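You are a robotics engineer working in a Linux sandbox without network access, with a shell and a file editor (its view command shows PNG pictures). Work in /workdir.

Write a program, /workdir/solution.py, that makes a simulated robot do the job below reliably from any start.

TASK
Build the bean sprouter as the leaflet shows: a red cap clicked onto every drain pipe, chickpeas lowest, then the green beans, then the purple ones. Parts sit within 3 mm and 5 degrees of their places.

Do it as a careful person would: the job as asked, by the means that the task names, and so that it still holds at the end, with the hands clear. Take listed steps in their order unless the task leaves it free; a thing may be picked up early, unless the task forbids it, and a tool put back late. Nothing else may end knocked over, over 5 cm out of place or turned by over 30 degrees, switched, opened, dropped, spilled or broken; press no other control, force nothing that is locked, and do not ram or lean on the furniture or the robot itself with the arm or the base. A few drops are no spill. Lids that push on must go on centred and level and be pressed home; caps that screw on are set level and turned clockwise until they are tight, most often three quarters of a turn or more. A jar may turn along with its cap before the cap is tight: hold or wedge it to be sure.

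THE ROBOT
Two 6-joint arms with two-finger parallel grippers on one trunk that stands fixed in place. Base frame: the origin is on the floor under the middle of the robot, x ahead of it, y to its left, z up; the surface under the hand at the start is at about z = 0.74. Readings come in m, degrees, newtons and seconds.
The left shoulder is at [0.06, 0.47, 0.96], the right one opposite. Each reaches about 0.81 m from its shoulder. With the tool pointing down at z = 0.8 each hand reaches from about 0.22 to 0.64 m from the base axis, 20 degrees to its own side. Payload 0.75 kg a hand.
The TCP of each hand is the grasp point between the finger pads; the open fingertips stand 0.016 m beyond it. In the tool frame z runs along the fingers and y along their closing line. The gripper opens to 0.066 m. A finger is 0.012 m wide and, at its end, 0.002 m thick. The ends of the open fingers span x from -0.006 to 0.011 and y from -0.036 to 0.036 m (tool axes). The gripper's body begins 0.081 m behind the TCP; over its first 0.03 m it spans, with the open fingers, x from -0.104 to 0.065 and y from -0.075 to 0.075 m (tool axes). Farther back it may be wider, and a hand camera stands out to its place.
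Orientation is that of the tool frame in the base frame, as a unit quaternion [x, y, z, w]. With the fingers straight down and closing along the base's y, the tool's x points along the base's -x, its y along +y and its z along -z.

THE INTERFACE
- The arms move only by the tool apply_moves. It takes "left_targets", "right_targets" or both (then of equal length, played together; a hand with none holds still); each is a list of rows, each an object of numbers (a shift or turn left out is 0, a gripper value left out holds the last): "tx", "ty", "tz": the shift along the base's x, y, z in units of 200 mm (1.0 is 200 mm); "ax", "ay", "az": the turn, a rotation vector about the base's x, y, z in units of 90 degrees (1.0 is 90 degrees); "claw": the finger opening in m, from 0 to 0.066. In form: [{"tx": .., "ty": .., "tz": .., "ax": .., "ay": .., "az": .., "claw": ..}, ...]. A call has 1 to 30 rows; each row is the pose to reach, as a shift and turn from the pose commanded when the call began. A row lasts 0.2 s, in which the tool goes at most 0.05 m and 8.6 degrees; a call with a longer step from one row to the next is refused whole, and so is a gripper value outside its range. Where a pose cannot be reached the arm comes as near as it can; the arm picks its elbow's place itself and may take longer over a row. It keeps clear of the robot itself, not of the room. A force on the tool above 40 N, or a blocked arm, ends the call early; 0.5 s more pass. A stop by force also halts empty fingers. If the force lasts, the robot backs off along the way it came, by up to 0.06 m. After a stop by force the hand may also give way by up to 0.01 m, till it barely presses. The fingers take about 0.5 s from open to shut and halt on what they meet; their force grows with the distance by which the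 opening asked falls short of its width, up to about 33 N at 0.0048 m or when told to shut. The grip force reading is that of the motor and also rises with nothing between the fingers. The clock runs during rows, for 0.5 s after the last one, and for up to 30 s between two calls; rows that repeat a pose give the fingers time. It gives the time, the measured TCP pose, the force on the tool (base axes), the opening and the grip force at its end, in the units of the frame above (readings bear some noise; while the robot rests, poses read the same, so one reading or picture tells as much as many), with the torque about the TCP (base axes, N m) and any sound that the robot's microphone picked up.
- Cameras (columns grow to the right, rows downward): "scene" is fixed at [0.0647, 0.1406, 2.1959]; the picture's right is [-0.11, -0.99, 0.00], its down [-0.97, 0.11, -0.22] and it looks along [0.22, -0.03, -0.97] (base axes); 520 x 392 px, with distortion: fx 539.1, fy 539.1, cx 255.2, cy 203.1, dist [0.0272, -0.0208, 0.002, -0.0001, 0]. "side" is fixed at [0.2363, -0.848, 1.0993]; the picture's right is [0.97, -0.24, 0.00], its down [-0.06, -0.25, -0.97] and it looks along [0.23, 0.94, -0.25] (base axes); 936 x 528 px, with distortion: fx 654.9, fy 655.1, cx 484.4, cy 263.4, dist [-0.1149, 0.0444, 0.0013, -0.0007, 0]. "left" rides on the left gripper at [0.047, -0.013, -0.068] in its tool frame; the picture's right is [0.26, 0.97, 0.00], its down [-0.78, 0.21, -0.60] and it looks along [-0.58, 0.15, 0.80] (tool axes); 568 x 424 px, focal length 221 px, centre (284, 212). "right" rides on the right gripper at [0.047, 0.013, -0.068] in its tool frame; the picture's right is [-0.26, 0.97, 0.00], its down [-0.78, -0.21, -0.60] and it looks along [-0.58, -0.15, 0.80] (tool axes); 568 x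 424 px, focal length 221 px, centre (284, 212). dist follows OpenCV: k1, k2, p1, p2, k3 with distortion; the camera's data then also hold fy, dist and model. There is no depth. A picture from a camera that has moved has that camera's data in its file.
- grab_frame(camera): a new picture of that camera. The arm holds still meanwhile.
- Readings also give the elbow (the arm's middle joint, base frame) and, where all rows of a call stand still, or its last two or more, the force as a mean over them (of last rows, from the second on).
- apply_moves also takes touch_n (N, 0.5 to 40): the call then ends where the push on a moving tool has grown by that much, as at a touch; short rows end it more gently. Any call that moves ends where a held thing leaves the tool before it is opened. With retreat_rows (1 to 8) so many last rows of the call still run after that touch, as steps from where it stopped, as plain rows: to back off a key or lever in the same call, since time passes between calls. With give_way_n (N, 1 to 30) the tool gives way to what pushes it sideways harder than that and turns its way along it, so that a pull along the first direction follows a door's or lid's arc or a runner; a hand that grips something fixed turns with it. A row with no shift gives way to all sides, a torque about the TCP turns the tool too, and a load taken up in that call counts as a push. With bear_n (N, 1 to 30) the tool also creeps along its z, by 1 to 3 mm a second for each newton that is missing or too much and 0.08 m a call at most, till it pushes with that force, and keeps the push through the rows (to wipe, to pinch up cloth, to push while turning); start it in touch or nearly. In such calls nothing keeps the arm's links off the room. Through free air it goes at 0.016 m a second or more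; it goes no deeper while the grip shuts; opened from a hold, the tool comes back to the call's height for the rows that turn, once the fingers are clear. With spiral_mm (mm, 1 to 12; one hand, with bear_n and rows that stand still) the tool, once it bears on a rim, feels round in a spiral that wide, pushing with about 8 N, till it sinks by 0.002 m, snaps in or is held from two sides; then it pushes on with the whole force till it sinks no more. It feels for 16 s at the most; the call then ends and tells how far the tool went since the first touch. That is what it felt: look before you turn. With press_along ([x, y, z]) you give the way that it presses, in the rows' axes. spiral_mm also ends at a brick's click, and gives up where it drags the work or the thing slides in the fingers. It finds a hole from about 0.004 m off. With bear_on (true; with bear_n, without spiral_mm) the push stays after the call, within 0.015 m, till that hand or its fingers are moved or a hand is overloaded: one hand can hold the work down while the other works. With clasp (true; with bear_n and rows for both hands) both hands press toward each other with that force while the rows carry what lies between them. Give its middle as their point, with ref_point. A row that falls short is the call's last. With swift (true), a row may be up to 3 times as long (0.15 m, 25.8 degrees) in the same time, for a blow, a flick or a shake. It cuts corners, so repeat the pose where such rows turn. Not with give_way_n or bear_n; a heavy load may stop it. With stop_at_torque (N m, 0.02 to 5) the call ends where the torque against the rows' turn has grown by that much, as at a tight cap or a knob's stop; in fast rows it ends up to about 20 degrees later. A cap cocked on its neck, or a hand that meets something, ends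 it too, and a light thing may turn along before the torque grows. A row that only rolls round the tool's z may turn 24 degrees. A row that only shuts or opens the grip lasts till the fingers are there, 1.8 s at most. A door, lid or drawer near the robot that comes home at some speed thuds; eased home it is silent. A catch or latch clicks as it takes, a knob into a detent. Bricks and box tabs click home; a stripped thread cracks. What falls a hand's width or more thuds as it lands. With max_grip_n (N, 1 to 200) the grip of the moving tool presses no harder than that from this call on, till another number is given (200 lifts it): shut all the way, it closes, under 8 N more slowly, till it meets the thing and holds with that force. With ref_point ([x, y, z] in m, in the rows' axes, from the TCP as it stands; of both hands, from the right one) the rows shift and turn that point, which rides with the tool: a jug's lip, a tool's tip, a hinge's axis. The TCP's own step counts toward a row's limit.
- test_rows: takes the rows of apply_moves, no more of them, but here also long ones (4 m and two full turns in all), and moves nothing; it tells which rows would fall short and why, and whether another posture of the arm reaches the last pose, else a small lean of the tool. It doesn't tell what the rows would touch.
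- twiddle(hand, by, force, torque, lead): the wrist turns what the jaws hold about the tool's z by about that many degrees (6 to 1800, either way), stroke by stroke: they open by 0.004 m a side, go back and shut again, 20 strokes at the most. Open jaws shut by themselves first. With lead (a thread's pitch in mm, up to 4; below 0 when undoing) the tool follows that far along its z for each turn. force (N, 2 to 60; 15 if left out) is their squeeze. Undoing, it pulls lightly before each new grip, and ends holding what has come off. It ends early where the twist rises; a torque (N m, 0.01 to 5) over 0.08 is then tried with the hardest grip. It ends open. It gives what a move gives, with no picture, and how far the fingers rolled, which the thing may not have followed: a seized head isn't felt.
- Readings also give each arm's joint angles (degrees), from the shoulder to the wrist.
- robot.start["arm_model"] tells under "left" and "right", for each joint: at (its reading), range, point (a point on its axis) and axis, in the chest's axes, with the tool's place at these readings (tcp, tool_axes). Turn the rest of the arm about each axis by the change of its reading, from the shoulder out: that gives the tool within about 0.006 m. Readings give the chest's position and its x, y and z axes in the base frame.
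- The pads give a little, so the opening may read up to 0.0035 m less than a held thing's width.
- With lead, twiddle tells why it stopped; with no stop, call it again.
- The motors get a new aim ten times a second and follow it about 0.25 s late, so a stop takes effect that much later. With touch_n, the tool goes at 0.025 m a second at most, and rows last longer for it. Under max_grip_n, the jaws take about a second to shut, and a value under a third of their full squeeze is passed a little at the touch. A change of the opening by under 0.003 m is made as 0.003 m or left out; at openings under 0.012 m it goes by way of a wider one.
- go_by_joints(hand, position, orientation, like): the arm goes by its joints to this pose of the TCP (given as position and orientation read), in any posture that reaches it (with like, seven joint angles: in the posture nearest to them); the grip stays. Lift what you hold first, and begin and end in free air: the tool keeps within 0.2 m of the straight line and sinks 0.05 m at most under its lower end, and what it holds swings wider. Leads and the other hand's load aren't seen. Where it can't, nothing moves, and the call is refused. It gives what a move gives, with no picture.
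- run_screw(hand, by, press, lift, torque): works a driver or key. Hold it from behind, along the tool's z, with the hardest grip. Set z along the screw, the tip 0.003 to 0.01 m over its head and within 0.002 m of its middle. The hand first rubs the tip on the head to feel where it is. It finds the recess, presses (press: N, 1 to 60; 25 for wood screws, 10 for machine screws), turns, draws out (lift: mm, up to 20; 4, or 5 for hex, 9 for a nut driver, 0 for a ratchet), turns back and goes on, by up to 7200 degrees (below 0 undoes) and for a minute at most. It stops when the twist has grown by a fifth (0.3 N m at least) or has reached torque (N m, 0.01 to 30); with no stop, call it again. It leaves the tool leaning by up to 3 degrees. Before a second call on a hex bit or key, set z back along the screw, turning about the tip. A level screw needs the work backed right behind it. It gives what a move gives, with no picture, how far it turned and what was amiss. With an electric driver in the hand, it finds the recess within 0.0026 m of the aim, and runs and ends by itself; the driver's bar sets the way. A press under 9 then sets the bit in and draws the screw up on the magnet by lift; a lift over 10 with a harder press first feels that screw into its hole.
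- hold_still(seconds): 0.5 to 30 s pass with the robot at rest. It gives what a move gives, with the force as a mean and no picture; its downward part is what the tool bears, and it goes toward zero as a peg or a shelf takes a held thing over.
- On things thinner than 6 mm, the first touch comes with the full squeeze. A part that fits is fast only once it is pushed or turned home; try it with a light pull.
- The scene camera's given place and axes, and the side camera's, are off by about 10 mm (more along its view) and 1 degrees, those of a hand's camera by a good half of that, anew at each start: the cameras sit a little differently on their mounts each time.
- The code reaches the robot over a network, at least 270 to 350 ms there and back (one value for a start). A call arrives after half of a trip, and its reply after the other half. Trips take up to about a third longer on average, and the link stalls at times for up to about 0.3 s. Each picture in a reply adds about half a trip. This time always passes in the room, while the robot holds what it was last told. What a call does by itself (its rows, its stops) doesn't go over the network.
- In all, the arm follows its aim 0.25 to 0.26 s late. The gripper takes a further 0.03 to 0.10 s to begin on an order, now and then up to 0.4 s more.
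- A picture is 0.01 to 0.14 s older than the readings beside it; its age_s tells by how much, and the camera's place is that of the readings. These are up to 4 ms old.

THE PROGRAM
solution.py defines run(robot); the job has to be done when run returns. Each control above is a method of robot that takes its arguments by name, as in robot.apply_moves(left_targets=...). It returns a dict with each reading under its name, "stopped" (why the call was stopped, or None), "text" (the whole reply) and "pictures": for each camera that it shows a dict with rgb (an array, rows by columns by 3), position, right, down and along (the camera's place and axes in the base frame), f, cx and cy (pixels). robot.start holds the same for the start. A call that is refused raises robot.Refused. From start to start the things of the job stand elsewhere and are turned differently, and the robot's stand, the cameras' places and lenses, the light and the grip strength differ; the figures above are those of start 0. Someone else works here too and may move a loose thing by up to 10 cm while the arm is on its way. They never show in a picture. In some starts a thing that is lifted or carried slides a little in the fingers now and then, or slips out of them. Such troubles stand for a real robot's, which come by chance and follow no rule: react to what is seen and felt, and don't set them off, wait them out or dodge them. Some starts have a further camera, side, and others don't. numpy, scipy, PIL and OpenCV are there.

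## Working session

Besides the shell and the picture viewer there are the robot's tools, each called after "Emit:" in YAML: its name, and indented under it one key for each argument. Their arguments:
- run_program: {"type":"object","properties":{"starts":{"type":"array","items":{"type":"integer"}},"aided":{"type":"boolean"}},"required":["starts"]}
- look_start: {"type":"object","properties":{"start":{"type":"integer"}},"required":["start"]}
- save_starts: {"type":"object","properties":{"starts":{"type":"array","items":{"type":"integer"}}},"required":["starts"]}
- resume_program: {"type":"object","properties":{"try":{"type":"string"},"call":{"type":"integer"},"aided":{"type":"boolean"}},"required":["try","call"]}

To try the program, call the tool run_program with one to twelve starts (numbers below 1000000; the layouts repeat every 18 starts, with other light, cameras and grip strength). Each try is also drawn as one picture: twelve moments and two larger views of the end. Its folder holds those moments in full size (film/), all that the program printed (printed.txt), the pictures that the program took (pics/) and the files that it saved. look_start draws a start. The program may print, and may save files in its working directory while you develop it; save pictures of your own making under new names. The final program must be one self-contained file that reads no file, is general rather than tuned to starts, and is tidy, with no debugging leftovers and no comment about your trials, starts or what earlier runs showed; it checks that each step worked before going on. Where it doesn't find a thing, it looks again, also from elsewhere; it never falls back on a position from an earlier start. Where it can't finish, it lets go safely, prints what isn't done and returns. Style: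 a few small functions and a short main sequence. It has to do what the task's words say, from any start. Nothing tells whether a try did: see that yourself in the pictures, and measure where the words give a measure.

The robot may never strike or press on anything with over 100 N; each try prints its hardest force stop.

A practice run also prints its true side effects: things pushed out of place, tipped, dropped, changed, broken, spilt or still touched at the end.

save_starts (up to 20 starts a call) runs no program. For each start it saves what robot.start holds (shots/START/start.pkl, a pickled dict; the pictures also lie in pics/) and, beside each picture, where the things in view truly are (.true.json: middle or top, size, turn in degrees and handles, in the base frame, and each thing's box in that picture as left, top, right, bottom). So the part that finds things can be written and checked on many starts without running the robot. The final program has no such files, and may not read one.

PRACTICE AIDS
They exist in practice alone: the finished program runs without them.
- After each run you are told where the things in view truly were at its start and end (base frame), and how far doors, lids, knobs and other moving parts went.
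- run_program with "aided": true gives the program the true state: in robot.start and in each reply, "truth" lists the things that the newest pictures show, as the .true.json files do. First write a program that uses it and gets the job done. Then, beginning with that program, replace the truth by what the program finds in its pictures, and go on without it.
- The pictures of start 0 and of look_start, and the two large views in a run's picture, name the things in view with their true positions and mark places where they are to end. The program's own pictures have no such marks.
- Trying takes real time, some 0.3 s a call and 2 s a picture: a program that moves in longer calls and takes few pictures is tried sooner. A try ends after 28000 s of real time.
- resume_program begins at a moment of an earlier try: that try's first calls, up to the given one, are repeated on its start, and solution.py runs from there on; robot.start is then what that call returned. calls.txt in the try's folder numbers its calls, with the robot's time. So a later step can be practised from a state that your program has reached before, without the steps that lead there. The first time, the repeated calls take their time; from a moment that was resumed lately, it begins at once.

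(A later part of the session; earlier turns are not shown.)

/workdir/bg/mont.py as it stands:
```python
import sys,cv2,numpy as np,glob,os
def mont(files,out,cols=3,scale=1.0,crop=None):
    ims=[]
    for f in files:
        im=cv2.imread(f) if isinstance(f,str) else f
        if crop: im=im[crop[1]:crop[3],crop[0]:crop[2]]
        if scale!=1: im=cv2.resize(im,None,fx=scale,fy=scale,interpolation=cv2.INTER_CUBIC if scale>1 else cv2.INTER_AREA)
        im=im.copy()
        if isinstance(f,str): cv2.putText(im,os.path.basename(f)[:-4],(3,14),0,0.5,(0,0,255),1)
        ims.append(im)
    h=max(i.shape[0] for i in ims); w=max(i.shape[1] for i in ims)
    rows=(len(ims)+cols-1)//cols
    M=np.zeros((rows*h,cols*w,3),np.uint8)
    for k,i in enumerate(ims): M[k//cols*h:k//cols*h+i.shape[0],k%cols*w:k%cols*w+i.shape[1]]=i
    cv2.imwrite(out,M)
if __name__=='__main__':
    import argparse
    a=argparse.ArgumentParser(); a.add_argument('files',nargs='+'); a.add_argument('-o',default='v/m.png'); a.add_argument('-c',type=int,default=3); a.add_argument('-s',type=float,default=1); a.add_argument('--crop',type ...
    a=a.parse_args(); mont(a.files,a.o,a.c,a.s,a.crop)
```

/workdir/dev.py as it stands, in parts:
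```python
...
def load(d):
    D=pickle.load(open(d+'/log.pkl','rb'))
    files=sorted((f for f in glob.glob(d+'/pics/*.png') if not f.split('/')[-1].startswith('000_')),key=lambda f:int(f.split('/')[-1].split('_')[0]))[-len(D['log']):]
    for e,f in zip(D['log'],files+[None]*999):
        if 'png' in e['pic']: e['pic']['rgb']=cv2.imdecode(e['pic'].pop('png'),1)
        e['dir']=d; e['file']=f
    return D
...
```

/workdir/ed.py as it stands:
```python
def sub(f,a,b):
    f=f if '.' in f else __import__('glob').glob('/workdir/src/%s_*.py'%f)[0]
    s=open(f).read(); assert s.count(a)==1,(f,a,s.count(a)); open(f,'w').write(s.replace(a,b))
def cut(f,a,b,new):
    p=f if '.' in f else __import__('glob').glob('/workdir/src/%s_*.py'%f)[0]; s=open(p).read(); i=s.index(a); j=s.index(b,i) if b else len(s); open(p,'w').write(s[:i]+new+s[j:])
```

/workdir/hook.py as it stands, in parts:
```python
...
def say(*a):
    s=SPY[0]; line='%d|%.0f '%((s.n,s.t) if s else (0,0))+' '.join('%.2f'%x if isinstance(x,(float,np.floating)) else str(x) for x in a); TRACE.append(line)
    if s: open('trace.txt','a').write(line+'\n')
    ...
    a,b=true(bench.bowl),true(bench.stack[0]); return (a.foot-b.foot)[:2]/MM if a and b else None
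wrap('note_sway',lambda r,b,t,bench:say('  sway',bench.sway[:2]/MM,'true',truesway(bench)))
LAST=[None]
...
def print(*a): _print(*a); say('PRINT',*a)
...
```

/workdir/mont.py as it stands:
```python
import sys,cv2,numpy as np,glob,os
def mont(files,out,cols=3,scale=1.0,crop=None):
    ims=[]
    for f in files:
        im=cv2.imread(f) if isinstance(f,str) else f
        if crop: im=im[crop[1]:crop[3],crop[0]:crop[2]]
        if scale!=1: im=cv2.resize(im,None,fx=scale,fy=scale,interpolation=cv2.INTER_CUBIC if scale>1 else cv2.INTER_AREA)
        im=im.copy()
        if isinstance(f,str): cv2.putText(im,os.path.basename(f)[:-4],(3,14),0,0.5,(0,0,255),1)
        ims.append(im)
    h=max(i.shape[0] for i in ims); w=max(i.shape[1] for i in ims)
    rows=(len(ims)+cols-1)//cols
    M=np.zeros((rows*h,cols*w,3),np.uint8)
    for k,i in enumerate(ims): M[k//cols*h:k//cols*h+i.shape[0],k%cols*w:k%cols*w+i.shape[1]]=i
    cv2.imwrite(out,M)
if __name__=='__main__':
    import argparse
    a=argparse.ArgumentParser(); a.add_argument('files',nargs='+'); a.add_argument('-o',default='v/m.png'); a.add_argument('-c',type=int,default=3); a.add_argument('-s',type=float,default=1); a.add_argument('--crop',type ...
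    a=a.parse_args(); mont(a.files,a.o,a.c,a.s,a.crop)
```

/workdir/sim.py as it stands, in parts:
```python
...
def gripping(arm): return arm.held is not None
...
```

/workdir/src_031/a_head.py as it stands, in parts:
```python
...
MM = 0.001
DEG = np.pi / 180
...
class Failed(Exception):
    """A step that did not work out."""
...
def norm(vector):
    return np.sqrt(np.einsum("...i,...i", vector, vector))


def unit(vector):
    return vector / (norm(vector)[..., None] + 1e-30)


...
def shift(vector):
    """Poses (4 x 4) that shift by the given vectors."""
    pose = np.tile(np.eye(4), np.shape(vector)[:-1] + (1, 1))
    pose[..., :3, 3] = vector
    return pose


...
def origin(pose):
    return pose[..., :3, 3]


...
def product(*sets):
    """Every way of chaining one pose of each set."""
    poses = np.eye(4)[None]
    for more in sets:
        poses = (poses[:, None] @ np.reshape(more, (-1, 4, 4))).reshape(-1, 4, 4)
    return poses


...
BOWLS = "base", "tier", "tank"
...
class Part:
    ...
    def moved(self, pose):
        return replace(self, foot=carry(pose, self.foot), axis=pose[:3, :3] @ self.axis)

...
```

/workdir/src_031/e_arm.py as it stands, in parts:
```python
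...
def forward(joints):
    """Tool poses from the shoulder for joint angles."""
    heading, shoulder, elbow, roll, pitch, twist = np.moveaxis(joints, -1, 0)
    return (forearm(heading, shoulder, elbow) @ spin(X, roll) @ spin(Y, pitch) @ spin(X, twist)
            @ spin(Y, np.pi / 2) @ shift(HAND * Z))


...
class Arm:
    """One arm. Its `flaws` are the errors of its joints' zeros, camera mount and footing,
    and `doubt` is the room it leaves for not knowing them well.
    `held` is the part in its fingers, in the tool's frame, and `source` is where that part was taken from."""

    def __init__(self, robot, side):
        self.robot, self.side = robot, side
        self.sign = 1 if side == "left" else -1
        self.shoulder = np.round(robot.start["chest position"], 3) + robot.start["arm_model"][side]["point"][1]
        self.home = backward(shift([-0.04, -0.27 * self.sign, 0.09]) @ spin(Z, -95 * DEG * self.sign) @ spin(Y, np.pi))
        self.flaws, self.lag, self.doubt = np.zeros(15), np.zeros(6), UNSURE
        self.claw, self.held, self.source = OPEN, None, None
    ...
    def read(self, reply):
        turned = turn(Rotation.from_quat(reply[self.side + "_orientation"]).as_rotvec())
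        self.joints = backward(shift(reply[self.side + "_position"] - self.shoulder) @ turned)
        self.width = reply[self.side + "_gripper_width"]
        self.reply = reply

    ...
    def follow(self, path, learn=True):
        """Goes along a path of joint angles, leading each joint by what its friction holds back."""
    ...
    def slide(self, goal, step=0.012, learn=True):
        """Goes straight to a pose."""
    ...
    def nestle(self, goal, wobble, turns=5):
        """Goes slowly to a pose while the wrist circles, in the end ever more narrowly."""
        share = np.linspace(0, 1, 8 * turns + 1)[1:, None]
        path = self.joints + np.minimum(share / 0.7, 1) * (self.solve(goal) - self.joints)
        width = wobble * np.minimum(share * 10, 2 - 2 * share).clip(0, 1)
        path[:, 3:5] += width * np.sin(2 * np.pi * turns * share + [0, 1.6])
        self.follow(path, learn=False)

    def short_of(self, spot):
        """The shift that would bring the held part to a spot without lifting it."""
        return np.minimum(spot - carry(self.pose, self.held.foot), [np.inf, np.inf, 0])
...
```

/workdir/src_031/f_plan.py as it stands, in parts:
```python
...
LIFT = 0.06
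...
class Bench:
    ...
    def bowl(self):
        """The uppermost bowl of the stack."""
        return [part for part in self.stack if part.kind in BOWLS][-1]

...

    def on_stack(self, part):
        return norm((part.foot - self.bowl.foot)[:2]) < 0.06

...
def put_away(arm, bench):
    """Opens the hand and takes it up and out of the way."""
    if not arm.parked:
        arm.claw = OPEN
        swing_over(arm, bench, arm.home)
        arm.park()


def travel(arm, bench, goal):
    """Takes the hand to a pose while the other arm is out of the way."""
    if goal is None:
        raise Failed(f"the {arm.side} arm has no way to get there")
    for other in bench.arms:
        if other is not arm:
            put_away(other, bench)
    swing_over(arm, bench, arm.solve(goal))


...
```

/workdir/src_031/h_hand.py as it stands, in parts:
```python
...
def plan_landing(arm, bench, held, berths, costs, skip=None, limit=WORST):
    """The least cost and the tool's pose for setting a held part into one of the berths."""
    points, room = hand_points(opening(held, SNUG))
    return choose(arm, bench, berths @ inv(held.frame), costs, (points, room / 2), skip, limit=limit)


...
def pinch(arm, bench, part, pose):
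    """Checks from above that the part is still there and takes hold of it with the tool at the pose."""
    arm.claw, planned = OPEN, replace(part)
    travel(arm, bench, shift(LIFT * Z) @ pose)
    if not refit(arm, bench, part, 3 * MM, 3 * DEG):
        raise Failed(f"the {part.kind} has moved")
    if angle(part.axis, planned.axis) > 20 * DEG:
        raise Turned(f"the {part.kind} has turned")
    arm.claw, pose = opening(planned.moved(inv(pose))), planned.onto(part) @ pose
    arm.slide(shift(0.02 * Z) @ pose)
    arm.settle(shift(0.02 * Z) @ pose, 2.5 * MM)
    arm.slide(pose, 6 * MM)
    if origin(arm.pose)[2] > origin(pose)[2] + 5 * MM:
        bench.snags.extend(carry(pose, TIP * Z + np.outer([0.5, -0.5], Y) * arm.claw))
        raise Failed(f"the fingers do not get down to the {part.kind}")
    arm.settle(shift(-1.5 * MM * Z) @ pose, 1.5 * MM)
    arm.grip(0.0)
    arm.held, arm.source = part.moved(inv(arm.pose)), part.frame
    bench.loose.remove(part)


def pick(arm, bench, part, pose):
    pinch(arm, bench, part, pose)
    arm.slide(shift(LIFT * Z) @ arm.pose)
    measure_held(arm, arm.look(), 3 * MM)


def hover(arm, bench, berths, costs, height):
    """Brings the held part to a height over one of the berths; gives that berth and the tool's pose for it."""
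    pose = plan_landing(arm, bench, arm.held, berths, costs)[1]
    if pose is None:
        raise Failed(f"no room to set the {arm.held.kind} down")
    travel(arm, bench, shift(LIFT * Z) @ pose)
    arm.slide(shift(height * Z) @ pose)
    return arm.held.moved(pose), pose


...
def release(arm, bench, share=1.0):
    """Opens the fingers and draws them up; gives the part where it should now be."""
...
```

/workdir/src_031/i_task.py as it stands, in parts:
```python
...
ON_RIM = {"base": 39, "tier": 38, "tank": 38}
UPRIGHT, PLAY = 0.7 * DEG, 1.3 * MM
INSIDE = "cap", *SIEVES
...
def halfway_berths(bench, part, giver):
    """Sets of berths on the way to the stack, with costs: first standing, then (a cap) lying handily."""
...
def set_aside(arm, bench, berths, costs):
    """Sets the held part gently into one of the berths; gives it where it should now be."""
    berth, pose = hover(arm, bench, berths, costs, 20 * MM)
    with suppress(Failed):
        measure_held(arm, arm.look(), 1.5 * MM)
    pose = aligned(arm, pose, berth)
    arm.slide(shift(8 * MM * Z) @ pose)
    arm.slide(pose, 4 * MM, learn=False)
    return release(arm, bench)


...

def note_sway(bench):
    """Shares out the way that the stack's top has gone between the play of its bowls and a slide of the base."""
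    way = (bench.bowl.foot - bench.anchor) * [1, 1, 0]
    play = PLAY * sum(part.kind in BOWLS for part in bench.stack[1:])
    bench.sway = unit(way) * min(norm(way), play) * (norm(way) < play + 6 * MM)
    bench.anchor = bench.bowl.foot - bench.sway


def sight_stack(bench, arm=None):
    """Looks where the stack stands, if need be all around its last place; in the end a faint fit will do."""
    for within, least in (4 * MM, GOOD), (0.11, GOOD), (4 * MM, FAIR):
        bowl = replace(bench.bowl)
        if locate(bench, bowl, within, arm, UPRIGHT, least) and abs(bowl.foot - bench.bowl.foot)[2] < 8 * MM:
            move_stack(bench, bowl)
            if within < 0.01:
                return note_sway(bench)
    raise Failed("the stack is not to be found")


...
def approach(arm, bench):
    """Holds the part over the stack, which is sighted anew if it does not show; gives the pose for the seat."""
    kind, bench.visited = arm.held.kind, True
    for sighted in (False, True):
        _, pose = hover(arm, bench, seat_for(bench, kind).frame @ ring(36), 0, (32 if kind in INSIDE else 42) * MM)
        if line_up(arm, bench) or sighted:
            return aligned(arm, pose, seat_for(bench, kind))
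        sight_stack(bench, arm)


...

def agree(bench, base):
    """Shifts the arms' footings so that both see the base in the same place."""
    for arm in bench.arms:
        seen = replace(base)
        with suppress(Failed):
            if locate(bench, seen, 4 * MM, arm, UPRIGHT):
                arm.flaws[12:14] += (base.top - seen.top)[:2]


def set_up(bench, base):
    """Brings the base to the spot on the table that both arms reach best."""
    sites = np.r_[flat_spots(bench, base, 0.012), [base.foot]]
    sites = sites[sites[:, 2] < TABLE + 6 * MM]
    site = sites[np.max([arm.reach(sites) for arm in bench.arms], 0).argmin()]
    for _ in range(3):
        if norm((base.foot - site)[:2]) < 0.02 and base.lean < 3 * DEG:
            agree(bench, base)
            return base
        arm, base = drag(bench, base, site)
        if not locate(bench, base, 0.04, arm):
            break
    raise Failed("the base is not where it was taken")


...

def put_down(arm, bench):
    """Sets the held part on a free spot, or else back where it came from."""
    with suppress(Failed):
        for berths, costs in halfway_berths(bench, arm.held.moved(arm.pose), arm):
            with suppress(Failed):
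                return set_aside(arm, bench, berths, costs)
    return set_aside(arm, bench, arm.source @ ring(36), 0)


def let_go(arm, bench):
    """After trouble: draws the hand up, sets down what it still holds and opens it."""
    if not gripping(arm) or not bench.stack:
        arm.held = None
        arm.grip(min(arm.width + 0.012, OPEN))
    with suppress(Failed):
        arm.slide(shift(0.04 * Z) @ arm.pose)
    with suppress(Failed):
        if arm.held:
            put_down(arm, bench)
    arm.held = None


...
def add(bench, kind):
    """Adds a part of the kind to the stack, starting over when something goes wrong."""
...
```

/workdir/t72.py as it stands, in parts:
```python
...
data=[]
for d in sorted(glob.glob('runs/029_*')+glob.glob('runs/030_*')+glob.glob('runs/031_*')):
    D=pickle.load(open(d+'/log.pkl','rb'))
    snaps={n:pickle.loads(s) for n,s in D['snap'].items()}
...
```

```bash
cd /workdir; cat > t75.py <<'E'
exec(open('dev.py').read())
np.set_printoptions(precision=2)
pairs=[];ends=[]
for d in sorted(glob.glob('runs/031_*')):
    D=pickle.load(open(d+'/log.pkl','rb')); M=D['moves']; prev=None
    for m in M:
        if len(m['path']) in(40,80) and not m['learn']:
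            e=(m['q']-m['path'][-1])/DEG; mv=(m['path'][-1]-m['q0'])/DEG; c=(origin(forward(m['q']))-origin(forward(m['path'][-1])))/MM
            if len(m['path'])==80: ends.append((e,c,mv))
            if prev is not None and prev[2]+1==M.index(m) if False else prev is not None and m['n']-prev[2]<=5: pairs.append((prev[0],e,len(m['path']),prev[1],c,mv,prev[3]))
            prev=(e,c,m['n'],mv)
E=np.array([x[0] for x in ends]); C=np.array([x[1] for x in ends]); MV=np.array([x[2] for x in ends])
print('stir end joints mean',E.mean(0),'sd',E.std(0)); print('cart mean',C.mean(0),'rms',np.sqrt((C**2).mean(0)))
print('corr with move',[round(np.corrcoef(E[:,j],MV[:,j])[0,1],2) for j in range(5)], 'move sd',MV.std(0))
for L in(40,80):
    P=[p for p in pairs if p[2]==L]; A=np.array([p[0] for p in P]); B=np.array([p[1] for p in P]); W=np.array([p[5] for p in P])
    print(L,len(P),'corr',[round(np.corrcoef(A[:,j],B[:,j])[0,1],2) for j in range(6)],'sd',B.std(0),'mean',B.mean(0))
    for j in range(5):
        way=np.clip(W[:,j]/.14,-1,1); F=np.c_[A[:,j],way,np.ones(len(A))]; x=np.linalg.lstsq(F,B[:,j],rcond=None)[0]; print('   joint',j,x,'resid',(B[:,j]-F@x).std().round(3))
E
python3 t75.py; sed -i "s#glob.glob('runs/029_\*')+glob.glob('runs/030_\*')+glob.glob('runs/031_\*')#glob.glob('runs/%s_*'%sys.argv[1])#" t72.py; python3 t72.py 031
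```

```text
stir end joints mean [ 0.   -0.1  -0.03  0.06 -0.05 -0.01] sd [0.06 0.12 0.25 0.14 0.19 0.15]
cart mean [0.07 0.45 1.13] rms [0.61 0.77 1.5 ]
corr with move [np.float64(-0.14), np.float64(0.39), np.float64(-0.36), np.float64(-0.03), np.float64(0.03)] move sd [0.   0.07 0.16 0.15 0.17 0.03]
40 94 corr [np.float64(0.67), np.float64(0.31), np.float64(0.55), np.float64(0.24), np.float64(0.22), np.float64(0.29)] sd [0.08 0.16 0.24 0.14 0.22 0.15] mean [ 0.   -0.17 -0.01  0.02 -0.05  0.01]
   joint 0 [ 0.65  0.   -0.  ] resid 0.057
   joint 1 [ 0.42  0.11 -0.03] resid 0.14
   joint 2 [0.62 0.04 0.01] resid 0.203
   joint 3 [ 0.28 -0.08  0.02] resid 0.13
   joint 4 [ 0.24 -0.   -0.04] resid 0.216
80 45 corr [np.float64(0.73), np.float64(0.36), np.float64(0.73), np.float64(0.45), np.float64(0.52), np.float64(0.28)] sd [0.06 0.12 0.25 0.14 0.19 0.15] mean [ 0.   -0.1  -0.03  0.06 -0.05 -0.01]
   joint 0 [ 9.15e-01 -1.33e+11 -7.03e-03] resid 0.04
   joint 1 [ 0.34  0.19 -0.11] resid 0.096
   joint 2 [ 0.61 -0.11  0.02] resid 0.165
   joint 3 [0.6  0.05 0.06] resid 0.117
   joint 4 [ 0.42  0.03 -0.03] resid 0.164
after base            12 true sway rms [0. 0.] max 0.0 slide rms [0. 0.] meas diff [0. 0.]
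after tier            12 true sway rms [0.6 1.1] max 2.2 slide rms [0.8 1.8] meas diff [0.9 1. ]
after cap             12 true sway rms [0.6 0.8] max 1.4 slide rms [0.6 1. ] meas diff [0.8 0.7]
after chickpea sieve  12 true sway rms [0.6 0.8] max 2.0 slide rms [0.5 0.9] meas diff [0.9 1.2]
after tier            12 true sway rms [1.3 1. ] max 2.2 slide rms [0.5 0.7] meas diff [0.7 0.7]
after cap             12 true sway rms [1.5 0.8] max 3.2 slide rms [0.5 0.3] meas diff [0.8 1.1]
after green sieve     12 true sway rms [0.6 1. ] max 2.2 slide rms [0.5 1.7] meas diff [0.9 1.4]
after tier            12 true sway rms [0.9 1.2] max 2.2 slide rms [0. 0.] meas diff [0.9 1.6]
after cap             12 true sway rms [1.  1.5] max 3.2 slide rms [0.3 0. ] meas diff [0.7 0.7]
after purple sieve    12 true sway rms [0.8 1.4] max 2.2 slide rms [0. 0.] meas diff [1.  1.3]
after tank            12 true sway rms [1.3 1.6] max 3.6 slide rms [0. 0.] meas diff [0.7 1.1]
after cap             10 true sway rms [1.1 1.9] max 3.2 slide rms [0. 0.] meas diff [1.  1.6]
```

```bash
cd /workdir; python3 t72.py '0[23][901]' >/dev/null; cat > t76.py <<'E'
import pickle,numpy as np
from scipy.optimize import minimize
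np.set_printoptions(precision=2,suppress=True,linewidth=200)
data=[x for x in pickle.load(open('v/sw.pkl','rb')) if x[0][5:8] in('029','030','031')]
nb=[0,1,1,1,2,2,2,3,3,3,4,4]
def err(g,play=1.3,late=(7,8,9,10,11)):
    E=[]
    for d,a,seq in data:
        a=a.copy()
        for k,s in enumerate(seq):
            if not s: continue
            w=s[0]-a; n=np.linalg.norm(w); sw=w*min(1,play*nb[k]/max(n,1e-9)); sw=sw*(1-g[k]) ; a=s[0]-sw
            if k in late: E.append(sw-(s[1]-s[2]))
    return np.array(E)
rms=lambda v:np.sqrt((np.array(v)**2).mean(0))
print(len(data),'now',rms(err(np.zeros(12))))
for name,g in dict(green=[0,0,0,0,0,0,1]+[0]*5,both=[0,0,0,.7,0,0,.7]+[0]*5,early=[.5]*7+[0]*5,early3=[.3]*7+[0]*5,all2=[.25]*12,sieves=[0,0,0,.6,0,0,.6,0,0,.6,0,0]).items(): print(name,rms(err(g)))
r=minimize(lambda g:(err(np.r_[g,np.zeros(5)])**2).mean(),np.full(7,.3),bounds=[(0,1)]*7); print(r.x,rms(err(np.r_[r.x,np.zeros(5)])))
print('true sway',rms([s[1]-s[2] for d,a,seq in data for s in seq[7:] if s]))
E
python3 t76.py
```

```text
33 now [0.89 1.26]
green [0.95 1.48]
both [0.84 1.33]
early [0.84 1.16]
early3 [0.82 1.13]
all2 [0.77 1.07]
sieves [0.99 1.39]
[0.3  1.   0.   0.07 0.09 0.23 0.32] [0.8  1.11]
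true sway [1.09 1.36]
```

```bash
cd /workdir; cat > e4.py <<'E'
from ed import *
sub('i','''    """Sets the held part gently into one of the berths; gives it where it should now be."""
    berth, pose = hover(arm, bench, berths, costs, 20 * MM)
''','''    """Sets the held part gently into one of the berths; gives it where it should now be.
    Where the fingers leave no room for that, it is let go just over one."""
    berths, costs = product(shift(np.outer([0, 3, 6], Z) * MM), berths), np.add.outer([0, 4, 6], costs).ravel()
    berth, pose = hover(arm, bench, berths, costs, 20 * MM)
''')
sub('h','pose = plan_landing(arm, bench, arm.held, berths, costs)[1]','pose = plan_landing(arm, bench, arm.held, berths, costs, limit=np.inf)[1]')
sub('h','arm.held, arm.source = part.moved(inv(arm.pose)), part.frame','arm.held, arm.source = part.moved(inv(arm.pose)), arm.pose')
sub('e',"and `source` is where that part was taken from.","and `source` is the tool's pose as it took that part.")
cut('i','def put_down(','def let_go(','''def put_down(arm, bench):
    """Sets what the hand still holds on a free spot, or else back where it came from."""
    with suppress(Failed):
        for berths, costs in halfway_berths(bench, arm.held.moved(arm.pose), arm):
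            with suppress(Failed):
                if gripping(arm):
                    set_aside(arm, bench, berths, costs)
    if gripping(arm):
        travel(arm, bench, shift(LIFT * Z) @ arm.source)
        arm.slide(shift(3 * MM * Z) @ arm.source, 6 * MM, learn=False)
        release(arm, bench)


''')
cut('i','def note_sway(','def sight_stack(','')
sub('i','''                return note_sway(bench)
    raise Failed("the stack is not to be found")
''','''                return bench.bowl.foot
    raise Failed("the stack is not to be found")


def note_sway(bench, arm):
    """Sights the stack with both arms, the given one last, and shares out the way that its top has gone
    between the play of its bowls and a slide of the base, which a low stack takes along more easily."""
    places = []
    with suppress(Failed):
        places.append(sight_stack(bench, bench.other(arm)))
    place = np.mean(places + [sight_stack(bench, arm)], 0)
    way = (place - bench.anchor) * [1, 1, 0]
    play = PLAY * sum(part.kind in BOWLS for part in bench.stack[1:])
    share = (0.7 if len(bench.stack) <= LOW_STACK else 1) * (norm(way) < play + 6 * MM)
    bench.sway = unit(way) * min(norm(way), play) * share
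    bench.anchor = place - bench.sway
''')
sub('i','UPRIGHT, PLAY = 0.7 * DEG, 1.3 * MM','UPRIGHT, PLAY, LOW_STACK = 0.7 * DEG, 1.3 * MM, 7')
sub('i','''    sight_stack(bench, arm)
    pick(arm, bench, part, pose)''','''    note_sway(bench, arm)
    pick(arm, bench, part, pose)''')
cut('i','def agree(','def set_up(','')
sub('i','''            agree(bench, base)
''','')
sub('f','''    def on_stack(self, part):''','''    def other(self, arm):
        return self.arms[arm is self.arms[0]]

    def on_stack(self, part):''')
sub('f','''    for other in bench.arms:
        if other is not arm:
            put_away(other, bench)
''','''    put_away(bench.other(arm), bench)
''')
sub('e','''        self.follow(path, learn=False)

    def short_of''','''        self.follow(path, learn=False)
        self.lag = self.lag + np.clip((self.joints - path[-1]) / 2, -0.15 * DEG, 0.15 * DEG)

    def short_of''')
sub('hook.py',"lambda r,b,t,bench:say('  sway'","lambda r,b,t,bench,arm:say('  sway'")
E
python3 e4.py && python3 build.py hook.py && awk 'length>120' src/*.py; export OMP_NUM_THREADS=1 OPENBLAS_NUM_THREADS=1; python3 sim.py 3; cat > t77.py <<'E'
exec(open('dev.py').read())
# left-right difference before agree
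for d in sorted(glob.glob('runs/030_*')+glob.glob('runs/031_*')):
    D=pickle.load(open(d+'/log.pkl','rb')); snaps={n:pickle.loads(s) for n,s in D['snap'].items()}
    ns=sorted(snaps); a,b=snaps[ns[0]],snaps[ns[1]]
    m=[(y['flaws']-x['flaws'])[12:14]/MM for x,y in zip(a['arms'],b['arms'])]; print(m[0]-m[1],end=' ')
E
python3 t77.py
```

```text
1731 lines
3 site [370. 110.] calls 471 time 1310 cpu 38 tie:l0/0.3 cap:r28/1.6 cap:NoneNone/7.0 cap:l0/0.7 chi:r28/2.9 tie:l11/0.2 cap:l28/1.4 cap:NoneNone/7.0 cap:l0/0.5 gre:r28/2.0 tie:l0/0.3 cap:l20/4.2 cap:l10/0.4 cap:l28/1.4 cap:NoneNone/7.0 cap:l0/0.5 pur:l20/2.0 tan:l0/0.2 cap:NoneNone/7.0 cap:r0/0.3 cap:NoneNone/7.0 cap:l20/1.8 lid:r35/1.3
[ 0.7 -1.6] [-0.5  0.5] [-0.5 -3. ] [-0.2 -1.6] [ 0.1 -2.1] [-0.8 -2.3] [-0.8 -1.9] [ 0.3 -1.8] [ 0.7 -2.4] [ 0.1 -1.8] [-0.2 -2.1] [ 0.9 -1.2] [ 0.  -2.9] [ 0.3 -1.9] [-0.9 -0.4] [ 1.3 -2.8] [ 0.3 -1.4] [-0.3 -1.6] [-0.8 -3.8] [-0.2  0.2] [ 0.  -1.6] [-0.  -1.6] [ 0.7 -2.5] [-0.4 -1. ] 
```

```bash
cd /workdir; cp -r src src_032
```

```text
(no output)
```

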